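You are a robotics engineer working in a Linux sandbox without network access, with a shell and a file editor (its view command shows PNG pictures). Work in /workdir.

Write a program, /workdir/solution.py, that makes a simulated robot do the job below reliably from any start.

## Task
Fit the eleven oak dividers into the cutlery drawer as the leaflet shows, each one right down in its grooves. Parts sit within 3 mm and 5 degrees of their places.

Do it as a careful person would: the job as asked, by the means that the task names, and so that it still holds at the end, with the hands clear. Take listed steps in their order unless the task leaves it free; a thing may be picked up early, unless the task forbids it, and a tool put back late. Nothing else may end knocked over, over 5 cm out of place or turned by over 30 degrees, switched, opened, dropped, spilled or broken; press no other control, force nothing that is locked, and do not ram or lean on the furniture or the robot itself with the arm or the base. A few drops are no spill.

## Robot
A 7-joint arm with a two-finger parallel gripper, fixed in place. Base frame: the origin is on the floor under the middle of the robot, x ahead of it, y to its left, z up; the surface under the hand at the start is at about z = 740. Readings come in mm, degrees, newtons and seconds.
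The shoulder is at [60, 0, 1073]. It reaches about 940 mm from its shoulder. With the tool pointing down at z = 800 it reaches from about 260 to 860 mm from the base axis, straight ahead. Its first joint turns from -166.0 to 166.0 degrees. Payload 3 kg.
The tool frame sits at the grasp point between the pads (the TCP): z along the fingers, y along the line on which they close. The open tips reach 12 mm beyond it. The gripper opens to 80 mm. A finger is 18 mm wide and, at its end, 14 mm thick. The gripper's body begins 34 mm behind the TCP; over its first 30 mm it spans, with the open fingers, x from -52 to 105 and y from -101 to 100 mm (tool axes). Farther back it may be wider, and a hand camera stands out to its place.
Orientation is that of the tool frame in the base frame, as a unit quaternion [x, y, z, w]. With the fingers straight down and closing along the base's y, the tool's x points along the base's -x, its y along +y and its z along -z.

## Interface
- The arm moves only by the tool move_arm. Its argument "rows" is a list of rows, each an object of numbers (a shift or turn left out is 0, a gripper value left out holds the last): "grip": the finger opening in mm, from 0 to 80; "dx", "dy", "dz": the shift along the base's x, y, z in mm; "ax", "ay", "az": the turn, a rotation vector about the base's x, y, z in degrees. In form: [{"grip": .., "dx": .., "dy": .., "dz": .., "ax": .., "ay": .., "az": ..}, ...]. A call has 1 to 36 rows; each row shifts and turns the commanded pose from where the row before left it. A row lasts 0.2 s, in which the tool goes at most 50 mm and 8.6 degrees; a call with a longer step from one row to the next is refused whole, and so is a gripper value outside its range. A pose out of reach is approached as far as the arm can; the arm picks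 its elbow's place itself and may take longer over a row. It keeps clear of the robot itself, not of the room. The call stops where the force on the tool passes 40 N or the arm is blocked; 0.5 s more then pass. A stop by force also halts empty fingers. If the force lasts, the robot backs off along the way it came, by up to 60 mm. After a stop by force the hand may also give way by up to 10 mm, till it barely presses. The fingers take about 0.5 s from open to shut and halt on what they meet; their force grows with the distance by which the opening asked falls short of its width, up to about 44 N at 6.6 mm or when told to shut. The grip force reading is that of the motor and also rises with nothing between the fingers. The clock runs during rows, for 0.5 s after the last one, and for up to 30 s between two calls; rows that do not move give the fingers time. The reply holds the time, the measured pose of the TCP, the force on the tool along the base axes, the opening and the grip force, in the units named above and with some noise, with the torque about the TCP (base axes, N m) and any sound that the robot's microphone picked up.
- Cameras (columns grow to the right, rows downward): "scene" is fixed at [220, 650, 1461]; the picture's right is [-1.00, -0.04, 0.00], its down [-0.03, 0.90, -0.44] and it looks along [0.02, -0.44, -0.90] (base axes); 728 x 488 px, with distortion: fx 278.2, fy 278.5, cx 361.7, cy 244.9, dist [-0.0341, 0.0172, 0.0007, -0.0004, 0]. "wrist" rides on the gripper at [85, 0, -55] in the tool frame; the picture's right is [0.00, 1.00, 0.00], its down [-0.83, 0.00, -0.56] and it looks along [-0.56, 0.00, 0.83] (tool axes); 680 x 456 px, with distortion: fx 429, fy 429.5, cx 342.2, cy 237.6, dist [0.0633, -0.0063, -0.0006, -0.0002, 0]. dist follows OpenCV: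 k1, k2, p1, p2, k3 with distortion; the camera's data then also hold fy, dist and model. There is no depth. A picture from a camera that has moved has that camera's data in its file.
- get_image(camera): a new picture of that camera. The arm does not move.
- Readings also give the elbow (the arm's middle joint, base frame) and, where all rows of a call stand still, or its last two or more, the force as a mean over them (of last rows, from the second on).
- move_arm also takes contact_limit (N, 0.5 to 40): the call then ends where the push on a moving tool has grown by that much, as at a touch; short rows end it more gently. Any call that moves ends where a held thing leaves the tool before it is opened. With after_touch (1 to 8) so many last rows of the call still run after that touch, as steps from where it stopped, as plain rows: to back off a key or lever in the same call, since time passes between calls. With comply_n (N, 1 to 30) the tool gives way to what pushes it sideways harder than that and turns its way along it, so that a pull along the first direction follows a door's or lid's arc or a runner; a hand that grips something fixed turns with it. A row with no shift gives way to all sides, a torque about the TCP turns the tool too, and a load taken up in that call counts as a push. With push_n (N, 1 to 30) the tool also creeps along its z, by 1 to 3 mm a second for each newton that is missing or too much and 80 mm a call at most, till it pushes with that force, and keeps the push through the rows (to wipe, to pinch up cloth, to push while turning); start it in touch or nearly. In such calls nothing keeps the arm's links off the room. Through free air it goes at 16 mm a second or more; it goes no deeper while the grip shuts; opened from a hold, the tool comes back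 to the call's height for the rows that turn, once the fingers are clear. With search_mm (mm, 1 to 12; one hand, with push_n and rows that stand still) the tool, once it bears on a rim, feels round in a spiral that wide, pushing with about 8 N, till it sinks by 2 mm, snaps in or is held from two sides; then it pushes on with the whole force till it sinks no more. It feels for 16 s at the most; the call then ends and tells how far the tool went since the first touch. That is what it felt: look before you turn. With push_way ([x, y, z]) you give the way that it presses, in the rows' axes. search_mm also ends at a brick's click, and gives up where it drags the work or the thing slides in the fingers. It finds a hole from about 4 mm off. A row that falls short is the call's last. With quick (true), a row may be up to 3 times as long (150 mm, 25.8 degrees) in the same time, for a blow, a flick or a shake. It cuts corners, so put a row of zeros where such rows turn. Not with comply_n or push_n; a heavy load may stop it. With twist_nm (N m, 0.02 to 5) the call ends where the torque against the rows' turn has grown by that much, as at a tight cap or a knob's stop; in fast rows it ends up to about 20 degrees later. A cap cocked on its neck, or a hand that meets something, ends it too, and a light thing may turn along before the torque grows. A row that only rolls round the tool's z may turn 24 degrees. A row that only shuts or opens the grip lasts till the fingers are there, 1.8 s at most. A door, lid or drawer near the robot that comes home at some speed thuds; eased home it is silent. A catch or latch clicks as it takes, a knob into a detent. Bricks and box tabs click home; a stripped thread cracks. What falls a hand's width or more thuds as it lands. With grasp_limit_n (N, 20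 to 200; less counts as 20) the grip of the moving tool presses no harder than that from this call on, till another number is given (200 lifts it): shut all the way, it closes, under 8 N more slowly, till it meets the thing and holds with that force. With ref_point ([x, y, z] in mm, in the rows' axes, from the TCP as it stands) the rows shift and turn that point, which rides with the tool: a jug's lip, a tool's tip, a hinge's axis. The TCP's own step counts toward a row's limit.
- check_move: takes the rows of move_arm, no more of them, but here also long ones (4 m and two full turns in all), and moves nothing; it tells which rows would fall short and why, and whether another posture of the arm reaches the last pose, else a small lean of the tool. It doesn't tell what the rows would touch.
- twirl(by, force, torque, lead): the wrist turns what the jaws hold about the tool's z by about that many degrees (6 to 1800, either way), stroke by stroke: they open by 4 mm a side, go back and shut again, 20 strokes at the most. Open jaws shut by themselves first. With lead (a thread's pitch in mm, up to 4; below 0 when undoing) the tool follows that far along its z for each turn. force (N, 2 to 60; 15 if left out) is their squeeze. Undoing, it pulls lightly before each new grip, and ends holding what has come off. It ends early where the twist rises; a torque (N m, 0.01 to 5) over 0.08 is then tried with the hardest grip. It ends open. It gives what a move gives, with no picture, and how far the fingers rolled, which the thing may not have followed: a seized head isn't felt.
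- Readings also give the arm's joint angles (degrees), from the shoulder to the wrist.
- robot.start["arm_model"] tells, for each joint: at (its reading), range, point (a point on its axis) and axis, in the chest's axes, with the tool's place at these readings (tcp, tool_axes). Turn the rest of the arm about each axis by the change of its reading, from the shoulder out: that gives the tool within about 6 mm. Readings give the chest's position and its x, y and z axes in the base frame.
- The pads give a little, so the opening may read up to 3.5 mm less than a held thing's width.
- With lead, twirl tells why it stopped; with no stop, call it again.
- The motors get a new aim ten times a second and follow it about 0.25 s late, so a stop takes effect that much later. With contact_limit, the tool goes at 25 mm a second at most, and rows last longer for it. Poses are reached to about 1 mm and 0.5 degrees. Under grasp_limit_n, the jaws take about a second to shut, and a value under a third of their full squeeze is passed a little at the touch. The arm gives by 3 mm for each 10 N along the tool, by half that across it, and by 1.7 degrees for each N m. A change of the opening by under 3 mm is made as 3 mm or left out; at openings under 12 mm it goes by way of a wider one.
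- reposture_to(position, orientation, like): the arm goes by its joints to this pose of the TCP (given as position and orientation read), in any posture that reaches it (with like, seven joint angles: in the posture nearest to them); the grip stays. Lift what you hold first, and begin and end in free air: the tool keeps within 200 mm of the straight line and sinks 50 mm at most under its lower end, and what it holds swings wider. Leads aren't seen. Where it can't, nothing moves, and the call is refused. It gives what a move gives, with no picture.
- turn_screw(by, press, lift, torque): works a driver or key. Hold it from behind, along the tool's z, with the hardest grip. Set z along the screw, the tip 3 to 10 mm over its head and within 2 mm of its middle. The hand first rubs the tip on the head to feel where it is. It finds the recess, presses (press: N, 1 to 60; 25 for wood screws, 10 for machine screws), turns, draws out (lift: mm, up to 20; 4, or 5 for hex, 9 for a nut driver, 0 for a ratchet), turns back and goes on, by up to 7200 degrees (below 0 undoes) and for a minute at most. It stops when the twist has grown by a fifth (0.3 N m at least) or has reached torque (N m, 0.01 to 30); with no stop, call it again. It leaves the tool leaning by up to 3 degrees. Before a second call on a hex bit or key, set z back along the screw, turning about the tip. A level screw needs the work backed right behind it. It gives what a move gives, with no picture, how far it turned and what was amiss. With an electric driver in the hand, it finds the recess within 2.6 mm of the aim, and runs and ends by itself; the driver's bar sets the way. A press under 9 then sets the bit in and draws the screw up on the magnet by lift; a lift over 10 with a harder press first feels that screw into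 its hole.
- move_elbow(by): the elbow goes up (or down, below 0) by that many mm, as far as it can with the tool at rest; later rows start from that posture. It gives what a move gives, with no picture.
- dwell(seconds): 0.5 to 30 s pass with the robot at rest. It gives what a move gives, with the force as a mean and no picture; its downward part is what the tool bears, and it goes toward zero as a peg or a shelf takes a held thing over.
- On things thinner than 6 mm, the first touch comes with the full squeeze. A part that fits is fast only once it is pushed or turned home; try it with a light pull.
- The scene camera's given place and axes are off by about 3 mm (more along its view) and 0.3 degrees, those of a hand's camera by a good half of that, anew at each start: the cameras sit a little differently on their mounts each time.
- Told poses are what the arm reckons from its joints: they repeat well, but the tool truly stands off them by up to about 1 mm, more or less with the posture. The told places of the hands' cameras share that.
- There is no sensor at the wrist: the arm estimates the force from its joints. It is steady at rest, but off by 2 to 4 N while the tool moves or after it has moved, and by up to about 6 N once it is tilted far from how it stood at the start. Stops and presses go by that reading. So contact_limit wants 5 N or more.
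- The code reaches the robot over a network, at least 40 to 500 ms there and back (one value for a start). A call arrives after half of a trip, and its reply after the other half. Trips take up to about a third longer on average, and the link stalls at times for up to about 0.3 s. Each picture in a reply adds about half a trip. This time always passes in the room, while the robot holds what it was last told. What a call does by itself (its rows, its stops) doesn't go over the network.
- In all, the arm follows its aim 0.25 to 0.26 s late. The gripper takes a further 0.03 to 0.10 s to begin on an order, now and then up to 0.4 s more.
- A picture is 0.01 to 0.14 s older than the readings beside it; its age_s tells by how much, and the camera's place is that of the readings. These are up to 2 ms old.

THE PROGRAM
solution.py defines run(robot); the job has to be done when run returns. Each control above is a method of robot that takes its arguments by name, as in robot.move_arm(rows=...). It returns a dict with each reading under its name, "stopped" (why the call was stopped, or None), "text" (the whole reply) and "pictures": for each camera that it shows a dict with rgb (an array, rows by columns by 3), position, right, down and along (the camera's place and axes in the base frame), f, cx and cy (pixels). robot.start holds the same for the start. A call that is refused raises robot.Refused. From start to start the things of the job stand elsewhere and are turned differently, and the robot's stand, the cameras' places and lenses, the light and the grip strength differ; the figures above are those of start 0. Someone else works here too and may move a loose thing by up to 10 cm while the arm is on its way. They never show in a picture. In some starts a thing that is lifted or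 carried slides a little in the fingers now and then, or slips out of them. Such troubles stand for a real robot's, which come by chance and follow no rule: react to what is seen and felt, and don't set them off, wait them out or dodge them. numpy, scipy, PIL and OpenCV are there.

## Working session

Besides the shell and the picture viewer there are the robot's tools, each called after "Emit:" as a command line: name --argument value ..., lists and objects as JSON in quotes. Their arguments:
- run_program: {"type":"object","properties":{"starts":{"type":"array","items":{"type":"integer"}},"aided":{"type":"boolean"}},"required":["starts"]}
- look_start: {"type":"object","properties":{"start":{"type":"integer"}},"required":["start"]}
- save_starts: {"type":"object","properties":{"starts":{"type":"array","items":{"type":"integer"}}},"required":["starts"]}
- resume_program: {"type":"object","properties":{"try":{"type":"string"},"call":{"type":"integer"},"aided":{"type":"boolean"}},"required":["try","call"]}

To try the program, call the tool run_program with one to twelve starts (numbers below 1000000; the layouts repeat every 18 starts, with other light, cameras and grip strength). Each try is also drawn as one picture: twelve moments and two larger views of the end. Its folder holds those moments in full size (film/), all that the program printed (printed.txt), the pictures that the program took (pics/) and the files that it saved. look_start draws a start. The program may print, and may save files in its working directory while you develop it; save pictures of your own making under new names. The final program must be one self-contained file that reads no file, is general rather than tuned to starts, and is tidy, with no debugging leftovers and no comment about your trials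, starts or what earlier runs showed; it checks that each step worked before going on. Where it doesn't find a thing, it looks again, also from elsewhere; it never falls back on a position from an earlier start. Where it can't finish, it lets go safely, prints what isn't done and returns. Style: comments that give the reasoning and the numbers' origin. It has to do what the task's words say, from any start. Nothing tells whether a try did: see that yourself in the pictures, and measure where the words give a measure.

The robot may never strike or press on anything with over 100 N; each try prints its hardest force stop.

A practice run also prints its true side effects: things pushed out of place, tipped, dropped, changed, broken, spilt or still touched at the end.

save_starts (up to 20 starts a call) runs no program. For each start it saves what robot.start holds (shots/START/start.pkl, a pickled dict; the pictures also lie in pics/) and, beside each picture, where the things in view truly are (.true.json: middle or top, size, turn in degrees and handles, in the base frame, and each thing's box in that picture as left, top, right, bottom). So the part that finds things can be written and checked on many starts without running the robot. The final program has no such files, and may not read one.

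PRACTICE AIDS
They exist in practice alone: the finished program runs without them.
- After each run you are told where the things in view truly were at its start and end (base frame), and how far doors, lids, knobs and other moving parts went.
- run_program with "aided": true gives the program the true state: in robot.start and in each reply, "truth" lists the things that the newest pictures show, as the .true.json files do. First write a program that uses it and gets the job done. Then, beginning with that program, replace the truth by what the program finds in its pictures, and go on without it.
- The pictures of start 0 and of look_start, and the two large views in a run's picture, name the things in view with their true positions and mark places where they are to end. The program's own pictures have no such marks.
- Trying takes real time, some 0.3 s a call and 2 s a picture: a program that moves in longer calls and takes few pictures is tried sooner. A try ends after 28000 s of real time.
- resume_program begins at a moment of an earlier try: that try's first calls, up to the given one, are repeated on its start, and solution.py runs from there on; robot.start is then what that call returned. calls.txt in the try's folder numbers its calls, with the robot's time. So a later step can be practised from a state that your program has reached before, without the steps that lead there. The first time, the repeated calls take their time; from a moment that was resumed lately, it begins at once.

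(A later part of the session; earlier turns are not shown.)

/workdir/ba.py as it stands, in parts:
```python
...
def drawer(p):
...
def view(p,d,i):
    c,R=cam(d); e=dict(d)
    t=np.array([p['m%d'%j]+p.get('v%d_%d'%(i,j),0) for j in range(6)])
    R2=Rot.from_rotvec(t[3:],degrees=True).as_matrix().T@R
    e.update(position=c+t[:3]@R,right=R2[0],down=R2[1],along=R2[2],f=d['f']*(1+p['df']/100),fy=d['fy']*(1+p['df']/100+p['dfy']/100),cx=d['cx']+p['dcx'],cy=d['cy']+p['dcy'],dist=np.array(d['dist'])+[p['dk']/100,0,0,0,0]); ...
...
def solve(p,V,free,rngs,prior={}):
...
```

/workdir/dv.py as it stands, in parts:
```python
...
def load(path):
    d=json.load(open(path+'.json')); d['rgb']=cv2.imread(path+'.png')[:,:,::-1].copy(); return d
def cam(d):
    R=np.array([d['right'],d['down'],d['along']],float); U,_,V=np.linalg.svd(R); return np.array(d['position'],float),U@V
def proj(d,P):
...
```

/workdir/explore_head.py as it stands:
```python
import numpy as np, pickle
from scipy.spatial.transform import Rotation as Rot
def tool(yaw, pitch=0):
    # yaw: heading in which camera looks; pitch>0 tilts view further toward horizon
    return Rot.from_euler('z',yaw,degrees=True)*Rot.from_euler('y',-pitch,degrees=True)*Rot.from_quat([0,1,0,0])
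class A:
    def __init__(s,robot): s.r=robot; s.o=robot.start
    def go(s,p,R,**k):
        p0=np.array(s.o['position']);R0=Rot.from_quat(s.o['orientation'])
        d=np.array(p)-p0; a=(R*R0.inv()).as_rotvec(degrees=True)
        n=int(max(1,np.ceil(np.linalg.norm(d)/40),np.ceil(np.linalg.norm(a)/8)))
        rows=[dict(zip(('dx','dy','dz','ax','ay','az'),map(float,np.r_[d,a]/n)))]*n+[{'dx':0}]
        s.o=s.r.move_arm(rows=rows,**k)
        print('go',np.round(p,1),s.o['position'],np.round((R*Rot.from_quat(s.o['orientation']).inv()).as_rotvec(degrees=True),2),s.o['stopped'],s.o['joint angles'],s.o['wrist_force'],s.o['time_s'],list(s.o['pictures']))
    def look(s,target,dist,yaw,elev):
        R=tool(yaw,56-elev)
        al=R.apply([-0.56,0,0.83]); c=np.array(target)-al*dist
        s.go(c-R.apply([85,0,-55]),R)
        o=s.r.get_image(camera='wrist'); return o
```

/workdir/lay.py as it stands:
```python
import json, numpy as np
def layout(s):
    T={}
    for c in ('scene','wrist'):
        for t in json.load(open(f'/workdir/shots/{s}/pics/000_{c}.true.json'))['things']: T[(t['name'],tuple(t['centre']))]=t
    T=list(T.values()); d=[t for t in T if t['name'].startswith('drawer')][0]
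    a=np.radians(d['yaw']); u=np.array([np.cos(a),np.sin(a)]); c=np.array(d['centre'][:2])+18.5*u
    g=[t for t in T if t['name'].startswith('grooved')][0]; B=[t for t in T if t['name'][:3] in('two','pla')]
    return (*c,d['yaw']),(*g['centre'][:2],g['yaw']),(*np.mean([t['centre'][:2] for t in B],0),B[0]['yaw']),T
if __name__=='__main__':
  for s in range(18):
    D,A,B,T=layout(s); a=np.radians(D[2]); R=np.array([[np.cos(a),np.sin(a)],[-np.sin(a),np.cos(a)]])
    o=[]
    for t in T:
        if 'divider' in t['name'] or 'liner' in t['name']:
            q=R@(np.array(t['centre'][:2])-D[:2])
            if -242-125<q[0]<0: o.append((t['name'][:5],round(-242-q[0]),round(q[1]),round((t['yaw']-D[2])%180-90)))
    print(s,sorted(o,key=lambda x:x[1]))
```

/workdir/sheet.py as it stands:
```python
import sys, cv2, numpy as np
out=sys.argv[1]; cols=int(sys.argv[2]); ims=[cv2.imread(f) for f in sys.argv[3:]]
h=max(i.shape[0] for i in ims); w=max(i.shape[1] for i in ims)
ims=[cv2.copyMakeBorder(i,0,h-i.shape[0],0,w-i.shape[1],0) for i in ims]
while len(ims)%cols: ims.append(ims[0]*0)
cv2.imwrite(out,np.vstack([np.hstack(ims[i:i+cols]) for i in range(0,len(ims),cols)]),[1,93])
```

```bash
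cd /workdir; grep MV runs/007*/printed.txt; F=($(ls runs/007*/pics/*wrist.png)); python3 sheet.py v/a.jpg 2 ${F[1]} ${F[2]} ${F[4]} ${F[6]} ${F[8]} ${F[11]}
```

```text
MV  [140.6, 704.8, 899.8] [-0.1, -0.9, 0.8] [0.29, -0.02, -0.05] 19.5 0.0 4.0 
MV shut [115.9, 690.4, 792.3] [-0.5, 0.1, -0.4] [0.18, -0.06, 0.06] 11.5 37.2 8.5 
MV side [114.8, 693.1, 792.2] [0.7, -2.3, 1.6] [0.22, -0.14, -0.04] 11.5 36.9 10.0 
MV side [112.5, 697.4, 792.3] [0.1, -2.3, 0.8] [0.41, -0.13, -0.1] 11.5 37.5 11.2 
MV side [110.7, 700.5, 792.2] [0.1, -0.9, 2.1] [0.36, -0.24, -0.19] 11.5 37.4 12.4 
MV side [108.4, 703.9, 792.2] [1.0, -3.3, 1.3] [0.43, -0.06, -0.25] 11.5 36.7 13.6 
MV lift [108.5, 703.5, 912.4] [0.1, 0.6, -0.8] [0.11, 0.06, -0.12] 11.5 36.7 15.9 
MV rest [367.1, 445.0, 850.0] [0.7, 0.0, 0.8] [0.34, -0.08, 0.03] 11.5 36.4 23.1 
MV down [367.0, 444.9, 849.0] [-1.9, -1.6, 4.3] [0.39, -0.26, 0.09] 11.5 37.1 24.1 
MV down [367.0, 444.7, 848.1] [-2.0, -1.7, 4.2] [0.42, -0.24, 0.09] 11.5 37.3 25.1 
MV down [366.7, 444.6, 846.7] [-2.4, -1.7, 4.7] [0.47, -0.27, 0.11] 11.5 37.8 26.1 
MV down [366.9, 444.5, 844.2] [-1.8, -0.1, 2.9] [0.25, -0.17, 0.17] 11.5 37.1 27.0 
MV down [366.9, 444.6, 842.9] [-1.7, 0.0, 2.9] [0.29, -0.25, 0.1] 11.5 37.3 28.0 
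MV down [366.8, 444.6, 841.8] [-1.0, -0.3, 3.9] [0.33, -0.19, 0.08] 11.5 36.5 29.0 
MV down [367.5, 445.4, 839.9] [-2.0, -1.4, 3.6] [0.27, -0.2, 0.06] 11.5 37.2 30.0 
MV down [367.3, 445.3, 838.2] [-0.5, -1.7, 3.4] [0.33, -0.06, 0.05] 11.5 36.9 30.9 
MV up [367.2, 444.8, 857.7] [-0.2, 0.1, -0.2] [0.09, -0.05, -0.19] 11.5 36.5 32.5 
MV down [350.5, 423.1, 848.6] [-2.0, 2.8, 0.3] [-0.25, -0.11, -0.04] 11.5 36.8 35.5 
MV down [350.3, 423.0, 846.9] [-1.5, 2.1, 0.6] [-0.2, -0.07, -0.01] 11.5 37.2 36.5 
MV down [350.4, 423.0, 845.2] [-1.3, 1.6, 0.1] [-0.18, -0.02, 0.09] 11.5 36.8 37.5 
MV down [350.2, 423.0, 843.7] [-1.8, 0.7, 1.7] [-0.13, -0.06, 0.03] 11.5 37.1 38.4 
MV down [350.4, 423.1, 842.3] [-1.1, 0.2, 0.8] [-0.07, -0.07, 0.01] 11.5 36.7 39.4 
MV down [350.5, 423.2, 841.0] [-1.0, 0.2, 0.0] [0.04, -0.13, 0.01] 11.5 36.6 40.3 
MV down [350.5, 423.2, 839.9] [-0.2, 0.4, 0.8] [0.02, -0.07, 0.04] 11.5 37.6 41.3 
MV up [350.6, 422.9, 858.9] [-0.6, 0.3, -2.1] [0.04, -0.02, -0.28] 11.5 37.1 42.5 
MV open [351.0, 423.6, 795.9] [-0.9, 0.8, 1.5] [0.1, -0.08, 0.03] 12.5 0.0 50.5 
MV open [351.0, 423.6, 795.9] [-1.0, 1.2, 1.6] [0.06, -0.08, 0.02] 15.5 0.0 51.9 
MV  [350.9, 422.1, 882.3] [-0.3, 0.3, 1.5] [0.0, 0.09, -0.05] 15.5 0.0 53.3 
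```

View /workdir/v/a.jpg

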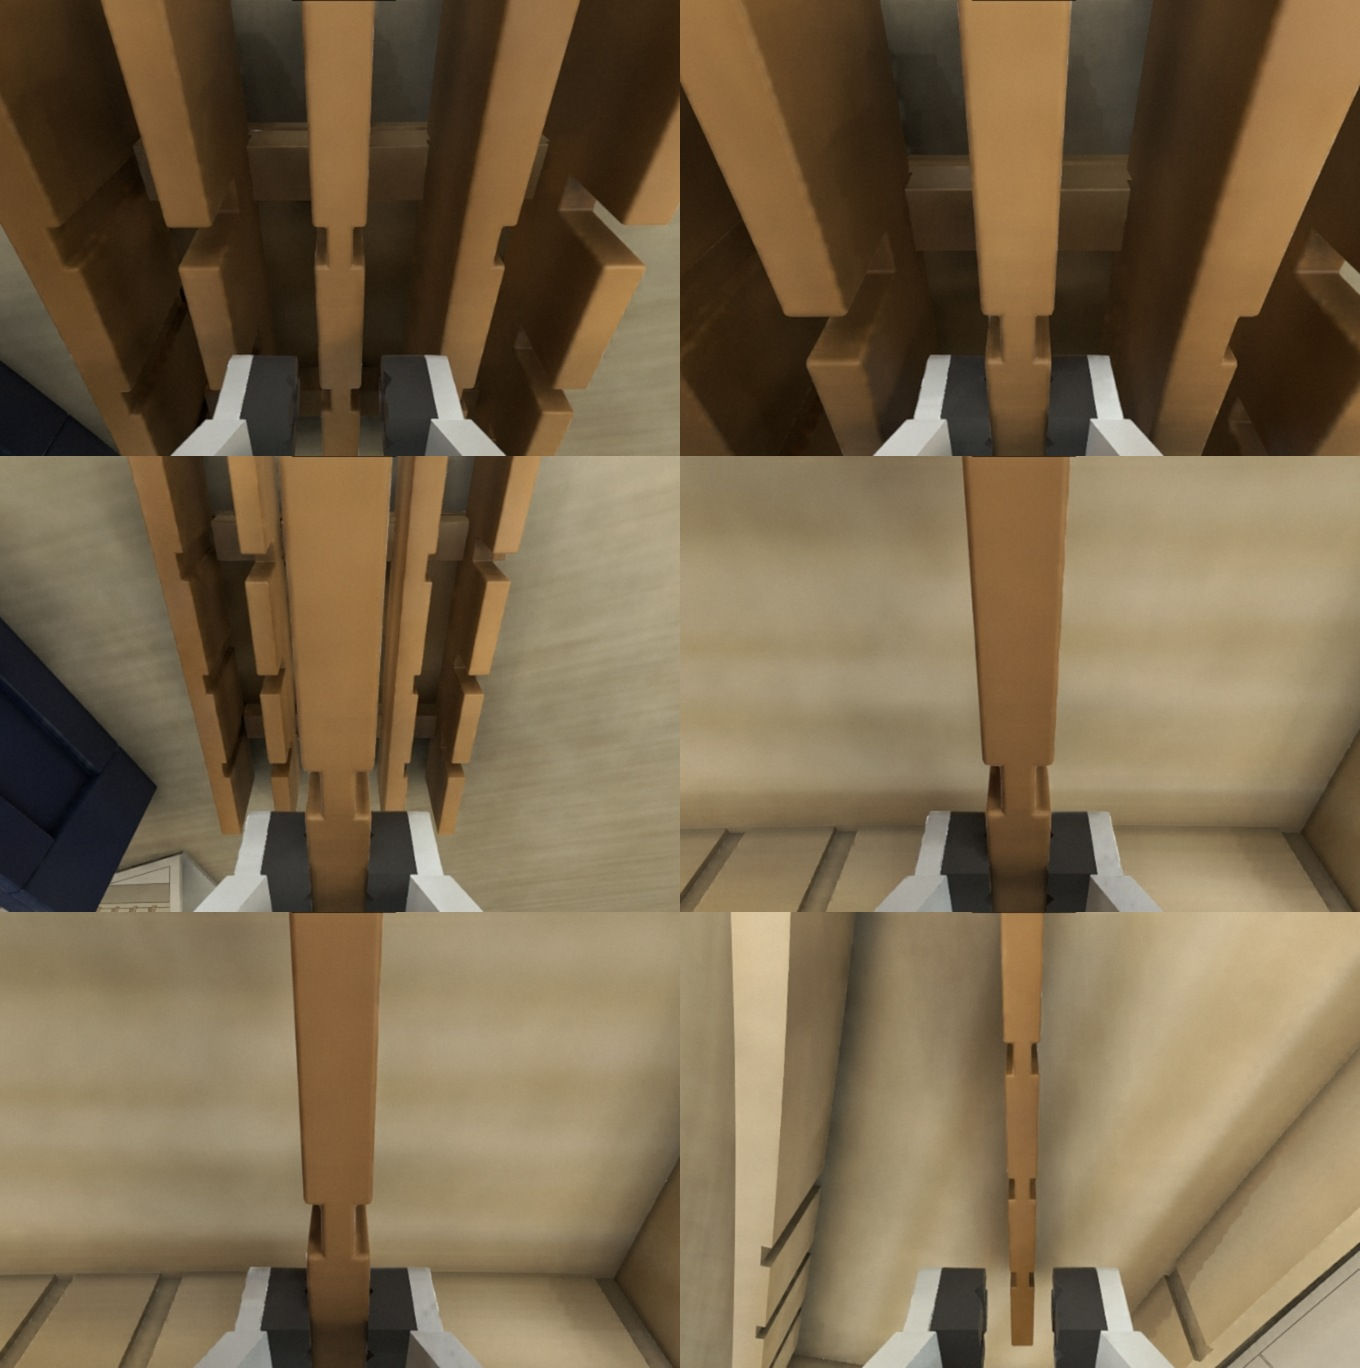

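```bash
cd /workdir; grep -n -B1 -i "force" runs/006*/printed.txt | cut -c1-330
cat explore_head.py > solution.py; cat >> solution.py <<'E'
def run(robot):
    a=A(robot); import builtins
    global print
    print=lambda *a,**k:None
    T={}
    for az in (5,42,80):
        u=np.array([np.cos(np.radians(az)),np.sin(np.radians(az)),0])
        a.go(u*400+[60,0,1130],tool(az)); o=robot.get_image(camera='wrist')
        for t in o['truth']: T[(t['name'],tuple(t['centre']))]=t
    T=list(T.values())
    g=[t for t in T if t['name'].startswith('grooved')]; B=[t for t in T if t['name'][:3] in('two','pla')]; d=[t for t in T if t['name'].startswith('drawer')][0]
    def see(g):
        c=np.mean([t['centre'] for t in g],0); c[2]=796; a.look(c,290,g[0]['yaw'],52)
    see(g)
    yaw=d['yaw']; c=np.array(d['centre'])+18*np.array([np.cos(np.radians(yaw)),np.sin(np.radians(yaw)),0]); c[2]=808; h=(yaw+90)%180
    a.look(c,330,h+60,56); a.look(c,360,h,78); a.look(c,330,h-60,56); a.look(c,300,h,45)
    see(B)
E
```

```text
(no output)
```

Emit:
run_program --starts '[8,9,15,16,11,1]' --aided true

```text
start 8: the program ran to its end; ended at 22 s after 18 calls; force stops 0; side effects: none; picture: runs/008_start8/film.png
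truly, at the start (base frame, mm): drawer carcass middle [392.0, 411.0, 792.0], turned -46.0 degrees; end liner middle [81.0, 702.0, 771.0], turned 59.0 degrees; end liner middle [166.0, 651.0, 771.0], turned 59.0 degrees; grooved divider middle [109.0, 685.0, 771.0], turned 59.0 degrees; three-slot divider middle [53.0, 719.0, 771.0], turned 59.0 degrees; three-slot divider middle [138.0, 668.0, 771.0], turned 59.0 degrees; two-slot divider middle [656.0, 252.0, 771.0], turned 49.0 degrees; two-slot divider middle [705.0, 208.0, 771.0], turned 49.0 degrees; two-slot divider middle [755.0, 164.0, 771.0], turned 49.0 degrees; plain divider middle [681.0, 230.0, 771.0], turned 49.0 degrees; plain divider middle [730.0, 186.0, 771.0], turned 49.0 degrees; plain divider middle [780.0, 143.0, 771.0], turned 49.0 degrees; slotted stand middle [718.0, 197.0, 749.0], turned -41.0 degrees
truly, at the end (base frame, mm): drawer carcass middle [392.0, 411.0, 792.0], turned -46.0 degrees; end liner middle [81.0, 702.0, 771.0], turned 59.0 degrees; end liner middle [166.0, 651.0, 771.0], turned 59.0 degrees; grooved divider middle [109.0, 685.0, 771.0], turned 59.0 degrees; three-slot divider middle [53.0, 719.0, 771.0], turned 59.0 degrees; three-slot divider middle [138.0, 668.0, 771.0], turned 59.0 degrees; two-slot divider middle [656.0, 252.0, 771.0], turned 49.0 degrees; two-slot divider middle [705.0, 208.0, 771.0], turned 49.0 degrees; two-slot divider middle [755.0, 164.0, 771.0], turned 49.0 degrees; plain divider middle [681.0, 230.0, 771.0], turned 49.0 degrees; plain divider middle [730.0, 186.0, 771.0], turned 49.0 degrees; plain divider middle [780.0, 143.0, 771.0], turned 49.0 degrees; slotted stand middle [718.0, 197.0, 749.0], turned -41.0 degrees

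start 9: the program ran to its end; ended at 24 s after 18 calls; force stops 0; side effects: none; picture: runs/008_start9/film.png
truly, at the start (base frame, mm): drawer carcass middle [448.0, 265.0, 792.0], turned -48.0 degrees; end liner middle [211.0, 607.0, 771.0], turned 33.0 degrees; end liner middle [265.0, 524.0, 771.0], turned 33.0 degrees; grooved divider middle [229.0, 579.0, 771.0], turned 33.0 degrees; three-slot divider middle [192.0, 634.0, 771.0], turned 33.0 degrees; three-slot divider middle [247.0, 552.0, 771.0], turned 33.0 degrees; two-slot divider middle [759.0, 162.0, 771.0], turned 54.0 degrees; two-slot divider middle [813.0, 124.0, 771.0], turned 54.0 degrees; two-slot divider middle [866.0, 85.0, 771.0], turned 54.0 degrees; plain divider middle [786.0, 143.0, 771.0], turned 54.0 degrees; plain divider middle [840.0, 104.0, 771.0], turned 54.0 degrees; plain divider middle [893.0, 66.0, 771.0], turned 54.0 degrees; slotted stand middle [229.0, 579.0, 749.0], turned -57.0 degrees; leaflet middle [665.0, 507.0, 873.0], turned -38.0 degrees
truly, at the end (base frame, mm): drawer carcass middle [448.0, 265.0, 792.0], turned -48.0 degrees; end liner middle [211.0, 607.0, 771.0], turned 33.0 degrees; end liner middle [265.0, 524.0, 771.0], turned 33.0 degrees; grooved divider middle [229.0, 579.0, 771.0], turned 33.0 degrees; three-slot divider middle [192.0, 634.0, 771.0], turned 33.0 degrees; three-slot divider middle [247.0, 552.0, 771.0], turned 33.0 degrees; two-slot divider middle [759.0, 162.0, 771.0], turned 54.0 degrees; two-slot divider middle [813.0, 124.0, 771.0], turned 54.0 degrees; two-slot divider middle [866.0, 85.0, 771.0], turned 54.0 degrees; plain divider middle [786.0, 143.0, 771.0], turned 54.0 degrees; plain divider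 middle [840.0, 104.0, 771.0], turned 54.0 degrees; plain divider middle [893.0, 66.0, 771.0], turned 54.0 degrees; slotted stand middle [826.0, 114.0, 749.0], turned -36.0 degrees

start 15: the program ran to its end; ended at 25 s after 18 calls; force stops 0; side effects: none; picture: runs/008_start15/film.png
truly, at the start (base frame, mm): drawer carcass middle [419.0, 353.0, 792.0], turned 131.0 degrees; end liner middle [159.0, 651.0, 771.0], turned 30.0 degrees; end liner middle [209.0, 566.0, 771.0], turned 30.0 degrees; grooved divider middle [176.0, 623.0, 771.0], turned 30.0 degrees; three-slot divider middle [142.0, 680.0, 771.0], turned 30.0 degrees; three-slot divider middle [192.0, 594.0, 771.0], turned 30.0 degrees; two-slot divider middle [701.0, 193.0, 771.0], turned 75.0 degrees; two-slot divider middle [765.0, 176.0, 771.0], turned 75.0 degrees; two-slot divider middle [829.0, 159.0, 771.0], turned 75.0 degrees; plain divider middle [733.0, 185.0, 771.0], turned 75.0 degrees; plain divider middle [797.0, 168.0, 771.0], turned 75.0 degrees; plain divider middle [861.0, 150.0, 771.0], turned 75.0 degrees
truly, at the end (base frame, mm): drawer carcass middle [419.0, 353.0, 792.0], turned 131.0 degrees; end liner middle [159.0, 651.0, 771.0], turned 30.0 degrees; end liner middle [209.0, 566.0, 771.0], turned 30.0 degrees; grooved divider middle [176.0, 623.0, 771.0], turned 30.0 degrees; three-slot divider middle [142.0, 680.0, 771.0], turned 30.0 degrees; three-slot divider middle [192.0, 594.0, 771.0], turned 30.0 degrees; two-slot divider middle [701.0, 193.0, 771.0], turned 75.0 degrees; two-slot divider middle [765.0, 176.0, 771.0], turned 75.0 degrees; two-slot divider middle [829.0, 159.0, 771.0], turned 75.0 degrees; plain divider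 middle [733.0, 185.0, 771.0], turned 75.0 degrees; plain divider middle [797.0, 168.0, 771.0], turned 75.0 degrees; plain divider middle [861.0, 150.0, 771.0], turned 75.0 degrees; slotted stand middle [781.0, 172.0, 749.0], turned -15.0 degrees

start 16: the program ran to its end; ended at 24 s after 18 calls; force stops 0; side effects: none; picture: runs/008_start16/film.png
truly, at the start (base frame, mm): drawer carcass middle [469.0, 498.0, 792.0], turned -42.0 degrees; end liner middle [186.0, 782.0, 771.0], turned 53.0 degrees; end liner middle [264.0, 722.0, 771.0], turned 53.0 degrees; grooved divider middle [212.0, 762.0, 771.0], turned 53.0 degrees; three-slot divider middle [160.0, 802.0, 771.0], turned 53.0 degrees; three-slot divider middle [238.0, 742.0, 771.0], turned 53.0 degrees; two-slot divider middle [792.0, 341.0, 771.0], turned 12.0 degrees; two-slot divider middle [806.0, 277.0, 771.0], turned 12.0 degrees; two-slot divider middle [820.0, 212.0, 771.0], turned 12.0 degrees; plain divider middle [799.0, 309.0, 771.0], turned 12.0 degrees; plain divider middle [813.0, 245.0, 771.0], turned 12.0 degrees; plain divider middle [828.0, 180.0, 771.0], turned 12.0 degrees
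truly, at the end (base frame, mm): drawer carcass middle [469.0, 498.0, 792.0], turned -42.0 degrees; end liner middle [186.0, 782.0, 771.0], turned 53.0 degrees; end liner middle [264.0, 722.0, 771.0], turned 53.0 degrees; grooved divider middle [212.0, 762.0, 771.0], turned 53.0 degrees; three-slot divider middle [160.0, 802.0, 771.0], turned 53.0 degrees; three-slot divider middle [238.0, 742.0, 771.0], turned 53.0 degrees; two-slot divider middle [792.0, 341.0, 771.0], turned 12.0 degrees; two-slot divider middle [806.0, 277.0, 771.0], turned 12.0 degrees; two-slot divider middle [820.0, 212.0, 771.0], turned 12.0 degrees; plain divider middle [799.0, 309.0, 771.0], turned 12.0 degrees; plain divider middle [813.0, 245.0, 771.0], turned 12.0 degrees; plain divider middle [828.0, 180.0, 771.0], turned 12.0 degrees; slotted stand middle [810.0, 261.0, 749.0], turned -78.0 degrees

start 11: the program ran to its end; ended at 24 s after 18 calls; force stops 0; side effects: none; picture: runs/008_start11/film.png
truly, at the start (base frame, mm): drawer carcass middle [291.0, 440.0, 792.0], turned -37.0 degrees; end liner middle [67.0, 812.0, 771.0], turned 43.0 degrees; end liner middle [134.0, 739.0, 771.0], turned 43.0 degrees; grooved divider middle [89.0, 787.0, 771.0], turned 43.0 degrees; three-slot divider middle [44.0, 836.0, 771.0], turned 43.0 degrees; three-slot divider middle [112.0, 763.0, 771.0], turned 43.0 degrees; two-slot divider middle [659.0, 342.0, 771.0], turned 9.0 degrees; two-slot divider middle [669.0, 277.0, 771.0], turned 9.0 degrees; two-slot divider middle [680.0, 212.0, 771.0], turned 9.0 degrees; plain divider middle [664.0, 310.0, 771.0], turned 9.0 degrees; plain divider middle [675.0, 244.0, 771.0], turned 9.0 degrees; plain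 divider middle [685.0, 179.0, 771.0], turned 9.0 degrees
truly, at the end (base frame, mm): drawer carcass middle [291.0, 440.0, 792.0], turned -37.0 degrees; end liner middle [67.0, 812.0, 771.0], turned 43.0 degrees; end liner middle [134.0, 739.0, 771.0], turned 43.0 degrees; grooved divider middle [89.0, 787.0, 771.0], turned 43.0 degrees; three-slot divider middle [44.0, 836.0, 771.0], turned 43.0 degrees; three-slot divider middle [112.0, 763.0, 771.0], turned 43.0 degrees; two-slot divider middle [659.0, 342.0, 771.0], turned 9.0 degrees; two-slot divider middle [669.0, 277.0, 771.0], turned 9.0 degrees; two-slot divider middle [680.0, 212.0, 771.0], turned 9.0 degrees; plain divider middle [664.0, 310.0, 771.0], turned 9.0 degrees; plain divider middle [675.0, 244.0, 771.0], turned 9.0 degrees; plain divider middle [685.0, 179.0, 771.0], turned 9.0 degrees; slotted stand middle [672.0, 261.0, 749.0], turned -81.0 degrees

start 1: the program ran to its end; ended at 23 s after 18 calls; force stops 0; side effects: none; picture: runs/008_start1/film.png
truly, at the start (base frame, mm): drawer carcass middle [519.0, 319.0, 792.0], turned -44.0 degrees; end liner middle [255.0, 663.0, 771.0], turned 41.0 degrees; end liner middle [319.0, 588.0, 771.0], turned 41.0 degrees; grooved divider middle [276.0, 638.0, 771.0], turned 41.0 degrees; three-slot divider middle [233.0, 688.0, 771.0], turned 41.0 degrees; three-slot divider middle [298.0, 613.0, 771.0], turned 41.0 degrees; two-slot divider middle [765.0, 74.0, 771.0], turned 14.0 degrees; two-slot divider middle [781.0, 10.0, 771.0], turned 14.0 degrees; two-slot divider middle [797.0, -54.0, 771.0], turned 14.0 degrees; plain divider middle [773.0, 42.0, 771.0], turned 14.0 degrees; plain divider middle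 [789.0, -22.0, 771.0], turned 14.0 degrees; plain divider middle [805.0, -86.0, 771.0], turned 14.0 degrees; slotted stand middle [785.0, -6.0, 749.0], turned -76.0 degrees
truly, at the end (base frame, mm): drawer carcass middle [519.0, 319.0, 792.0], turned -44.0 degrees; end liner middle [255.0, 663.0, 771.0], turned 41.0 degrees; end liner middle [319.0, 588.0, 771.0], turned 41.0 degrees; grooved divider middle [276.0, 638.0, 771.0], turned 41.0 degrees; three-slot divider middle [233.0, 688.0, 771.0], turned 41.0 degrees; three-slot divider middle [298.0, 613.0, 771.0], turned 41.0 degrees; two-slot divider middle [765.0, 74.0, 771.0], turned 14.0 degrees; two-slot divider middle [781.0, 10.0, 771.0], turned 14.0 degrees; two-slot divider middle [797.0, -54.0, 771.0], turned 14.0 degrees; plain divider middle [773.0, 42.0, 771.0], turned 14.0 degrees; plain divider middle [789.0, -22.0, 771.0], turned 14.0 degrees; plain divider middle [805.0, -86.0, 771.0], turned 14.0 degrees; slotted stand middle [785.0, -6.0, 749.0], turned -76.0 degrees
```

```bash
cd /workdir; mkdir -p data; for r in runs/008* runs/007*; do cp -r $r/pics data/$(basename $r); done; grep -v None runs/006*/printed.txt | grep -v PROBE | cut -c1-250; grep -v -E "move_arm$" runs/006*/calls.txt | head
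mkdir -p src; cat > src/a_vision.py <<'E'
"""Fit the eleven oak dividers into the cutlery drawer, in the leaflet's order.

The drawer, the two stands and the board in the fingers are located by fitting their edges to
pictures of the wrist camera. The grooves leave 0.4 mm to each side and the arm only reaches its
aim to about 1 mm, so each board is leant, felt into its grooves and then stood up and lowered.

Units are mm, degrees and N. A pose is a 4 x 4 matrix.
"""
import itertools

import cv2
import numpy as np
from scipy import fft
from scipy.spatial.transform import Rotation

# ---------------------------------------------------------------- poses


def pose(x=0.0, y=0.0, z=0.0, roll=0.0, pitch=0.0, yaw=0.0):
    """A shift, and turns about x (roll), then y (pitch), then z (yaw)."""
    T = np.eye(4)
    T[:3, :3] = Rotation.from_euler('xyz', [roll, pitch, yaw], degrees=True).as_matrix()
    T[:3, 3] = x, y, z
    return T


def parts_of(T):
    """The six arguments of pose() that give T."""
    return np.r_[T[:3, 3], Rotation.from_matrix(T[:3, :3]).as_euler('xyz', degrees=True)]


def inv(T):
    return np.linalg.inv(T)


def carry(T, points):
    return np.asarray(points, float) @ T[:3, :3].T + T[:3, 3]


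def yaw_of(T):
    return np.degrees(np.arctan2(T[1, 0], T[0, 0]))


def wrap(angle):
    return (angle + 180) % 360 - 180


def corners(low, high):
    return np.array(list(itertools.product(*zip(low, high))), float)


# ---------------------------------------------------------------- the things
# All sizes were measured by fitting these models to close pictures from many sides.

TABLE_Z = 740.0
HEIGHT = 50.0            # of every board
PLAY = 0.4               # between a board and each side, or the bottom, of its groove
LANES = (-56.0, 0.0, 56.0)     # where the lengthwise boards cross the crosswise ones
NOTCH = 10.8             # width of the boards' own grooves and slots
NOTCH_DEPTH = 3.0
BEVEL = 0.15             # the eased edges make a top face look this much smaller all round

# The drawer's frame: origin in the middle of the box at the height of its rim, x toward its back.
RIM = 68.0               # above the table
FLOOR = 12.0 - RIM
SEATED = FLOOR + HEIGHT  # top of a board that is right down
INNER_X, INNER_Y, WALL, GROOVE_DEPTH = 210.0, 107.0, 14.0, 4.0
FRONT = ((-242.0, -138.0, -RIM), (-224.0, 138.0, 105.0 - RIM))      # the tall front panel
LINER_X, GROOVED_X, SLOTTED_X = 203.6, 33.4, (90.4, 146.4)

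# A stand's frame: origin in the middle of the boards' tops, x along the boards.
STAND_TOP = 56.0         # above the table
STAND_PITCH = 33.0

# Length and thickness. A board's frame: origin in the middle of its top, x along it. A liner has
# its grooves on its +y face, the grooved divider on both.
SIZES = {'end liner': (221.2, 12.0), 'grooved divider': (221.2, 12.0),
         'three-slot divider': (221.2, 10.0), 'two-slot divider': (163.2, 10.0),
         'plain divider': (230.0, 10.0)}
STANDS = {'stand of crosswise boards': ('end liner', 'three-slot divider', 'grooved divider',
                                        'end liner', 'three-slot divider'),
          'stand of lengthwise boards': ('plain divider', 'two-slot divider') * 3}


class Shape:
    """The edges by which a thing is found, as points with directions, and its solid boxes."""

    def __init__(self, points, along, boxes):
        self.points, self.along, self.boxes = points, along, np.array(boxes, float)

    @classmethod
    def from_edges(cls, edges, boxes, spacing):
        points, along = [], []
        for a, b in np.array(edges, float):
            length = np.linalg.norm(b - a)
            # Corners are blurred, so the points keep a little way from them.
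            count = int((length - 3) / spacing) + 1
            steps = np.linspace(1.5, length - 1.5, count) if count > 1 else [length / 2]
            points += [a + (b - a) * s / length for s in steps]
            along += [(b - a) / length] * len(steps)
        return cls(np.array(points), np.array(along), boxes)

    @classmethod
    def joined(cls, members):
        """One shape from (shape, pose) pairs whose poses turn by quarter turns at most."""
        boxes = np.concatenate([carry(T, s.boxes) for s, T in members])
        return cls(np.concatenate([carry(T, s.points) for s, T in members]),
                   np.concatenate([s.along @ T[:3, :3].T for s, T in members]), np.sort(boxes, 1))

    def only(self, keep):
        return Shape(self.points[keep], self.along[keep], self.boxes)


def outline(points, z=0.0):
    return [((*a, z), (*b, z)) for a, b in zip(points, points[1:] + points[:1])]


def rectangle(x0, y0, x1, y1, z=0.0):
    return outline([(x0, y0), (x1, y0), (x1, y1), (x0, y1)], z)


def board_shape(kind, spacing=3.0, bevel=BEVEL):
    """The outline of a board's top, with its grooves or slots."""
    x, y = (size / 2 - bevel for size in SIZES[kind])
    notches = [(lane - NOTCH / 2 - bevel, lane + NOTCH / 2 + bevel) for lane in LANES]
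    cuts = [-x, *itertools.chain(*notches), x]
    solid = list(zip(cuts[::2], cuts[1::2]))
    boxes = [((a, -y, -HEIGHT), (b, y, 0)) for a, b in solid]
    if kind == 'three-slot divider':
        edges = [edge for a, b in solid for edge in rectangle(a, -y, b, y)]
        return Shape.from_edges(edges, boxes + [((-x, -y, -HEIGHT), (x, y, -HEIGHT / 2))], spacing)
    grooved = {'end liner': (1,), 'grooved divider': (1, -1)}.get(kind, ())
    core = {side: side * (y - NOTCH_DEPTH * (side in grooved)) for side in (1, -1)}
    points = []
    for side in (1, -1):
        face = [(-x, side * y)]
        for a, b in notches * (side in grooved):
            face += [(a, side * y), (a, core[side]), (b, core[side]), (b, side * y)]
        points += (face + [(x, side * y)])[::side]
    boxes.append(((-x, core[-1], -HEIGHT), (x, core[1], 0)))
    return Shape.from_edges(outline(points), boxes, spacing)


def drawer_shape():
    """The rim with its five pairs of grooves, and the top of the front panel."""
    grooves = [(x - t / 2 - PLAY, x + t / 2 + PLAY) for x, t in (
        (-LINER_X, 12), (GROOVED_X, 12), (SLOTTED_X[0], 10), (SLOTTED_X[1], 10), (LINER_X, 12))]
    x, y, deep = INNER_X + WALL, INNER_Y + WALL, INNER_Y + GROOVE_DEPTH
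    side = [p for a, b in grooves for p in ((a, INNER_Y), (a, deep), (b, deep), (b, INNER_Y))][1:-1]
    edges = outline(side + [(a, -b) for a, b in side[::-1]]) + rectangle(-x, -y, x, y)
    edges += rectangle(*FRONT[0][:2], *FRONT[1][:2], FRONT[1][2])
    boxes = [FRONT, ((-x, -y, -RIM), (-INNER_X, y, 0)), ((INNER_X, -y, -RIM), (x, y, 0)),
             ((-x, deep, -RIM), (x, y, 0)), ((-x, -y, -RIM), (x, -deep, 0))]
    for (_, a), (b, _) in zip(grooves, grooves[1:]):
        boxes += [((a, INNER_Y, -RIM), (b, deep, 0)), ((a, -deep, -RIM), (b, -INNER_Y, 0))]
    return Shape.from_edges(edges, boxes, 3.0)


DRAWER = drawer_shape()
BOARDS = {kind: board_shape(kind) for kind in SIZES}

# ---------------------------------------------------------------- pictures


class Picture:
    """A picture with its camera; `blind` marks the pixels that the hand and its load cover."""

    def __init__(self, data):
        self.data = data
        axes = np.array([data['right'], data['down'], data['along']], float).T
        self.told = np.eye(4)
        self.told[:3, :3] = Rotation.from_matrix(axes).as_matrix()
        self.told[:3, 3] = data['position']
        self.camera = self.told
        # Scaled to one brightness, so that the thresholds hold under any light.
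        rgb = data['rgb'].astype(np.float32)
        self.rgb = cv2.GaussianBlur(rgb * np.float32(110 / max(rgb.mean(), 1)), (0, 0), 0.8)
        self.slopes = [cv2.Sobel(self.rgb, cv2.CV_32F, *way) / 8 for way in ((1, 0), (0, 1))]
        self.blind = np.ones(rgb.shape[:2], np.uint8)
        self.blind[6:-4, 4:-4] = 0

    def pixels(self, seen):
        """Where points given in the camera's frame appear; -1000 for those far out of view."""
        d = self.data
        k1, k2, p1, p2, k3 = d['dist']
        depth = np.maximum(seen[..., 2], 1.0)
        x, y = seen[..., 0] / depth, seen[..., 1] / depth
        r = x * x + y * y
        radial = 1 + r * (k1 + r * (k2 + r * k3))
        uv = np.stack([d['f'] * (x * radial + 2 * p1 * x * y + p2 * (r + 2 * x * x)) + d['cx'],
                       d['fy'] * (y * radial + p1 * (r + 2 * y * y) + 2 * p2 * x * y) + d['cy']], -1)
        return np.where(((r < 4) & (seen[..., 2] > 1))[..., None], uv, -1000.0)

    def project(self, points):
        return self.pixels(carry(inv(self.camera), points))

    def cover(self, points, margin):
        """Marks the hull of these points (base frame) as blind, with a margin in pixels."""
        uv = self.project(points)
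        uv = uv[uv[:, 0] > -1000]
        if len(uv) > 2:
            hull = cv2.convexHull(np.round(uv).astype(np.int32))
            cv2.fillConvexPoly(self.blind, hull, 1)
            cv2.polylines(self.blind, [hull], True, 1, 2 * margin)

    def sees(self, uv):
        return sample(self.blind, uv, cv2.INTER_NEAREST, 1) == 0

    def strength(self, uv, normals):
        """How fast the colour changes along the normals, in grey levels a pixel."""
        slope = sum(sample(s, uv) * normals[..., i, None] for i, s in enumerate(self.slopes))
        return np.linalg.norm(slope, axis=-1)


def sample(image, uv, how=cv2.INTER_LINEAR, outside=0):
    flat = uv.reshape(-1, 2).astype(np.float32)
    # OpenCV's maps may not be longer than 32767 either way, so the list is folded into rows.
    grid = np.pad(flat, ((0, 1024 - len(flat) % 1024), (0, 0))).reshape(-1, 1024, 2)
    values = cv2.remap(image, grid, None, how, borderValue=outside)
    return values.reshape(-1, *image.shape[2:])[:len(flat)].reshape(uv.shape[:-1] + image.shape[2:])


def hidden(eye, points, boxes):
    """Which points have one of the boxes between them and the eye."""
    rays = (eye - points + 1e-9)[:, None]
    near, far = ((boxes[:, i] + inset - points[:, None]) / rays for i, inset in ((0, .3), (1, -.3)))
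    enter, leave = np.minimum(near, far).max(2), np.maximum(near, far).min(2)
    return ((enter < leave) & (leave > 0) & (enter < 1)).any(1)


def edge_pixels(picture, seen, along):
    """Pixels and unit normals of edge points given in the camera's frame."""
    uv = picture.pixels(seen)
    tangent = picture.pixels(seen + 0.1 * along) - uv + 1e-9
    return uv, tangent[..., ::-1] * [1, -1] / np.linalg.norm(tangent, axis=-1, keepdims=True)


# A real edge changes by 3 grey levels a pixel or more; grain and wood figure stay under that.
FAINTEST = 3.0


class Match:
    """For each visible edge point of a shape, the picture's best edge within `reach` pixels."""

    def __init__(self, picture, shape, in_camera, reach):
        uv, normals = edge_pixels(picture, carry(in_camera, shape.points),
                                  shape.along @ in_camera[:3, :3].T)
        keep = picture.sees(uv)
        keep[keep] = ~hidden(inv(in_camera)[:3, 3], shape.points[keep], shape.boxes)
        self.picture, self.points, self.along = picture, shape.points[keep], shape.along[keep]
        uv, self.normals = uv[keep], normals[keep]
        steps = np.arange(-reach - 0.5, reach + 0.6, 0.5)
        across = self.normals[:, None]
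        profile = picture.strength(uv[:, None] + across * steps[:, None], across)
        before, middle, after = profile[:, :-2], profile[:, 1:-1], profile[:, 2:]
        peaks = middle * ((middle >= before) & (middle > after))
        best = (peaks * np.exp(-0.5 * (steps[1:-1] / reach) ** 2)).argmax(1)
        rows = np.arange(len(uv))
        self.strength = peaks[rows, best]
        # A parabola through the samples one pixel to each side gives the fraction of a pixel.
        centre = uv + self.normals * steps[1:-1][best][:, None]
        a, c = (picture.strength(centre + s * self.normals, self.normals) for s in (-1, 1))
        shift = np.clip(0.5 * (a - c) / np.minimum(a + c - 2 * self.strength, -1e-6), -0.5, 0.5)
        self.found = centre + self.normals * shift[:, None]
        self.weights = np.clip((self.strength - FAINTEST / 2) / (2 * FAINTEST), 0, 1)

    def misses(self, in_camera):
        uv = self.picture.pixels(carry(in_camera, self.points))
        return ((uv - self.found) * self.normals).sum(1)


class Fit:
    """Fits shapes to pictures by robust least squares over a list of numbers x.

    `views` lists (picture, shape); `poses(x)` gives each shape's pose in its camera's frame.
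    x starts at 0 and is drawn back toward it by `spread`, its expected size. The edges are
    matched anew for each of the `reaches`. `support` is the share of the visible edge points that
    lie on an edge of the picture, `error` the standard deviation that is left in x.
    """

    def __init__(self, views, poses, spread, reaches=(4, 3, 2, 2)):
        x, prior = np.zeros(len(spread)), 1 / np.square(spread, dtype=float)
        for reach in reaches:
            matches = [Match(*view, T, reach) for view, T in zip(views, poses(x))]

            def misses(x):
                return np.concatenate([m.misses(T) for m, T in zip(matches, poses(x))])

            start = left = misses(x)
            J = np.array([(misses(x + 0.01 * e) - start) / 0.01 for e in np.eye(len(x))]).T
            trust = np.concatenate([m.weights for m in matches])
            for scale in np.linspace(reach / 2, reach / 5, 5):
                weighted = J.T * (trust / (1 + (left / scale) ** 2))
                normal = weighted @ J + np.diag(prior)
                step = -np.linalg.solve(normal, weighted @ start + prior * x)
                left = start + J @ step
            x = x + step
        self.x, self.error = x, np.sqrt(np.diag(np.linalg.inv(normal)))
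        self.points = np.concatenate([m.points for m in matches])
        self.along = np.concatenate([m.along for m in matches])
        self.hits = (np.abs(left) < 1) & (np.concatenate([m.strength for m in matches]) > FAINTEST)
        self.count = len(left)
        self.support = self.hits.sum() / max(self.count, 1)


def fit_flat(picture, shape, guess, spread=(10, 10, 5), reaches=(4, 3, 2, 2)):
    """Refines x, y and yaw of a thing that stands level. The result has the pose as `pose`."""
    def place(x):
        return guess @ pose(x[0], x[1], yaw=x[2])

    fit = Fit([(picture, shape)], lambda x: [inv(picture.camera) @ place(x)], spread, reaches)
    fit.pose = place(fit.x)
    return fit


def oakness(rgb):
    """Red over blue, as a logarithm: about 0.9 for the oak and 0.3 to 0.5 for table and drawer."""
    return np.log((rgb[..., 0] + 4) / (rgb[..., 2] + 4))


def scan(picture, shape, centre, half, yaws, oak=False, count=3):
    """The likeliest level poses of a shape within `half` of a centre, at the centre's height.

    The picture is redrawn from above in that plane, where the shape's top has its true size and
    can be matched by correlation. Edge directions are compared as doubled angles, so that it does
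    not matter which side is the brighter, and clutter of all directions cancels out.
    """
    top = shape.only(np.abs(shape.points[:, 2]) < 0.1)
    radius = half + np.linalg.norm(top.points, axis=1).max()
    size = fft.next_fast_len(int(min(2 * radius, 480)))
    step = 2 * radius / size
    axis = (np.arange(size) - size // 2) * step
    grid = np.stack([*np.meshgrid(axis, axis), np.zeros((size, size))], -1) + centre
    uv = picture.project(grid)
    plan = cv2.GaussianBlur(sample(picture.rgb, uv), (0, 0), 0.8)
    slope = cv2.Sobel(plan, cv2.CV_32F, 1, 0) + 1j * cv2.Sobel(plan, cv2.CV_32F, 0, 1)
    doubled = (slope ** 2).sum(2) / 64
    field = doubled / (np.abs(doubled) + 16)
    usable = cv2.erode(picture.sees(uv).astype(np.uint8), np.ones((5, 5)))
    if oak:
        usable &= cv2.dilate((oakness(plan) > OAK).astype(np.uint8), np.ones((3, 3)))
    spectrum = fft.fft2((field * usable).astype(np.complex64))
    inside = np.abs(axis) <= half
    found = []
    for yaw in yaws:
        turn = pose(yaw=yaw)
        cells = np.round(carry(turn, top.points)[:, :2] / step).astype(int) % size
        along = carry(turn, top.along)
        template = np.zeros((size, size), np.complex64)
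        np.add.at(template, (cells[:, 1], cells[:, 0]), -(along[:, 0] + 1j * along[:, 1]) ** 2)
        score = fft.ifft2(spectrum * fft.fft2(template).conj()).real * inside * inside[:, None]
        for _ in range(count):
            row, column = np.unravel_index(score.argmax(), score.shape)
            found.append((score[row, column] / len(cells), pose(*grid[row, column], yaw=yaw)))
            score[np.ix_(np.abs(axis - axis[row]) < 20, np.abs(axis - axis[column]) < 20)] = 0
    best = []
    for score, T in sorted(found, key=lambda item: -item[0]):
        if all(np.linalg.norm(T[:3, 3] - other[:3, 3]) > 20 for _, other in best):
            best.append((score, T))
            if len(best) == count:
                break
    return best


OAK = 0.6
E
cat > /tmp/t.py <<'E'
import sys,glob,time; sys.path[:0]=['/workdir','/workdir/src']
from a_vision import *
from dv import load
from lay import layout
np.set_printoptions(precision=1,suppress=True,linewidth=200)
MOUNT=pose(85,0,-54)@pose(roll=-34.24,yaw=90)
def pic(f,w=80):
    p=Picture(load(f[:-4])); T=p.told@inv(MOUNT)
    for s in(1,-1):
        p.cover(carry(T,corners((-10,s*w/2,-8),(10,s*(w/2+15),12))),10); p.cover(carry(T,corners((-10,s*w/2,-34),(10,s*(w/2+28),-3))),10)
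    return p
def stand(k):
    n=len(k); return Shape.joined([(BOARDS[b],pose(y=(i-(n-1)/2)*33)) for i,b in enumerate(k)])
SH=[DRAWER]+[stand(k) for k in STANDS.values()]
if __name__=='__main__':
  for s in (8,9,15,16,11,1):
    F=sorted(glob.glob(f'/workdir/data/008_start{s}/*wrist.png'))[1:]; L=layout(s)
    for f in F[:3]:
        p=pic(f); c=p.camera; g=c[:3,3]+c[:3,2]*(800-c[2,3])/c[2,2]; o=[]
        for k,sh in enumerate(SH):
            t=time.time(); z=808 if k==0 else 796
            B=scan(p,sh,np.r_[g[:2],z],400,np.arange(0,180,1.5 if k==0 else 3),k>0,2)
            fs=[max((fit_flat(p,sh,T@pose(yaw=a)) for a in(0,180)),key=lambda f:f.hits.sum()) for sc,T in B]
            f0=fs[0]; d=parts_of(f0.pose)
            o.append(f"{B[0][0]:.2f}/{B[1][0]:.2f} sup {f0.support:.2f}/{fs[1].support:.2f} vis {f0.count/len(sh.points):.2f} e{np.hypot(*(d[:2]-L[k][:2])):4.0f} {wrap(d[5]-L[k][2]):4.0f}")
        print(s,' | '.join(o),round(time.time()-t,1))
    p=pic(F[3]); print('   oak',[np.percentile(oakness(sample(p.rgb,p.project(carry(pose(*L[1][:2],z,yaw=L[1][2]),[(x,y,0) for x in range(-100,100,5)])))),[10,50,90]).round(2).tolist() for y,z in((0,796),(150,740))],end='')
    p=pic(F[5]); print([np.percentile(oakness(sample(p.rgb,p.project(carry(pose(*L[0][:2],z,yaw=L[0][2]),[(x,y,0) for x in range(-100,100,5)])))),[10,50,90]).round(2).tolist() for y,z in((114,808),(0,752))])
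E
python3 /tmp/t.py 2>&1 | sed -E 's/([0-9]\.[0-9]{2})[0-9]+/\1/g'
```

```text
8 0.40/0.34 sup 0.34/0.34 vis 0.88 e 494  -89 | 0.63/0.61 sup 0.72/0.66 vis 1.00 e 793  -10 | 0.86/0.78 sup 0.95/0.82 vis 1.00 e   5   -0 0.2
8 0.74/0.55 sup 0.79/0.55 vis 0.89 e   2    0 | 0.57/0.56 sup 0.68/0.71 vis 0.96 e 760  -10 | 0.76/0.66 sup 0.98/0.85 vis 0.88 e   5   -0 0.2
8 0.37/0.34 sup 0.91/0.17 vis 0.59 e   3    0 | 0.65/0.54 sup 0.95/0.68 vis 1.00 e   4   -0 | 0.60/0.58 sup 0.63/0.66 vis 1.00 e 796   10 0.2
   oak [[0.56, 0.62, 0.75], [0.16, 0.17, 0.19]][[0.22, 0.25, 0.27], [0.22, 0.24, 0.26]]
9 0.36/0.28 sup 0.66/0.35 vis 0.58 e   2  180 | 0.64/0.59 sup 0.76/0.73 vis 1.00 e 773   21 | 0.85/0.74 sup 0.96/0.86 vis 1.00 e   1    0 0.2
9 0.44/0.39 sup 0.85/0.25 vis 0.63 e   1   -0 | 0.43/0.40 sup 0.68/0.99 vis 0.72 e  31 -180 | 0.42/0.41 sup 0.47/0.55 vis 0.83 e 703  159 0.2
9 0.33/0.30 sup 0.13/0.26 vis 0.97 e 480  -87 | 0.77/0.59 sup 0.97/0.74 vis 1.00 e   1    0 | 0.68/0.65 sup 0.54/0.48 vis 1.00 e 774  -21 0.2
   oak [[0.74, 0.77, 0.87], [0.29, 0.32, 0.34]][[0.38, 0.39, 0.42], [0.36, 0.37, 0.38]]
15 0.40/0.34 sup 0.37/0.38 vis 0.93 e 487   94 | 0.54/0.52 sup 0.65/0.63 vis 0.95 e 725 -135 | 0.71/0.63 sup 0.75/0.67 vis 1.00 e   6   -0 0.2
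15 0.84/0.61 sup 0.53/0.33 vis 0.99 e   3    0 | 0.40/0.39 sup 0.74/0.66 vis 0.59 e 745   45 | 0.48/0.47 sup 0.77/0.64 vis 0.65 e   8    1 0.2
15 0.36/0.34 sup 0.54/0.27 vis 0.53 e   2 -180 | 0.65/0.51 sup 0.87/0.65 vis 1.00 e   5    0 | 0.57/0.56 sup 0.54/0.50 vis 1.00 e 766  -45 0.2
   oak [[0.51, 0.56, 0.66], [0.05, 0.07, 0.11]][[0.1, 0.13, 0.14], [0.14, 0.15, 0.15]]
16 0.32/0.27 sup 0.34/0.31 vis 0.80 e 508  -93 | 0.59/0.59 sup 0.52/0.53 vis 0.97 e 807  139 | 0.68/0.68 sup 0.89/0.74 vis 0.80 e  20    0 0.2
16 0.70/0.51 sup 0.72/0.48 vis 0.90 e   4   -0 | 0.51/0.50 sup 0.53/0.48 vis 0.79 e 777  -41 | 0.64/0.62 sup 0.80/0.86 vis 0.82 e  46    0 0.2
16 0.36/0.34 sup 0.60/0.24 vis 0.54 e   8   -0 | 0.74/0.61 sup 0.95/0.66 vis 1.00 e   7   -1 | 0.71/0.69 sup 0.73/0.68 vis 1.00 e 761 -139 0.2
   oak [[1.01, 1.1, 1.22], [0.54, 0.56, 0.59]][[0.65, 0.66, 0.67], [0.6, 0.61, 0.62]]
11 0.35/0.32 sup 0.34/0.22 vis 0.88 e 535  -98 | 0.67/0.64 sup 0.67/0.72 vis 1.00 e 792  146 | 0.91/0.84 sup 0.99/0.91 vis 0.99 e   2    0 0.2
11 0.48/0.40 sup 0.97/0.34 vis 0.52 e   3   -0 | 0.66/0.65 sup 0.54/0.56 vis 1.00 e 790  146 | 0.88/0.84 sup 0.98/0.89 vis 0.98 e   3    0 0.2
11 0.47/0.45 sup 0.98/0.64 vis 0.67 e   4   -0 | 0.73/0.64 sup 0.97/0.82 vis 1.00 e   4    0 | 0.67/0.64 sup 0.79/0.76 vis 1.00 e 771 -146 0.2
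   oak [[0.75, 0.82, 0.92], [0.26, 0.31, 0.33]][[0.36, 0.38, 0.41], [0.35, 0.36, 0.36]]
1 0.40/0.28 sup 0.47/0.29 vis 0.63 e   7 -180 | 0.60/0.60 sup 0.49/0.58 vis 1.00 e 829  -27 | 0.83/0.78 sup 0.80/0.71 vis 1.00 e  10   -0 0.2
1 0.71/0.54 sup 0.39/0.42 vis 0.98 e   6    0 | 0.47/0.46 sup 0.85/0.54 vis 0.68 e  10   -1 | 0.46/0.46 sup 0.46/0.49 vis 0.80 e 798   26 0.2
1 0.36/0.35 sup 0.20/0.24 vis 0.95 e 602  -91 | 0.69/0.54 sup 0.81/0.59 vis 1.00 e   8   -0 | 0.62/0.59 sup 0.44/0.45 vis 1.00 e 832   27 0.2
   oak [[0.64, 0.68, 0.78], [0.2, 0.23, 0.25]][[0.27, 0.29, 0.3], [0.24, 0.24, 0.25]]
```

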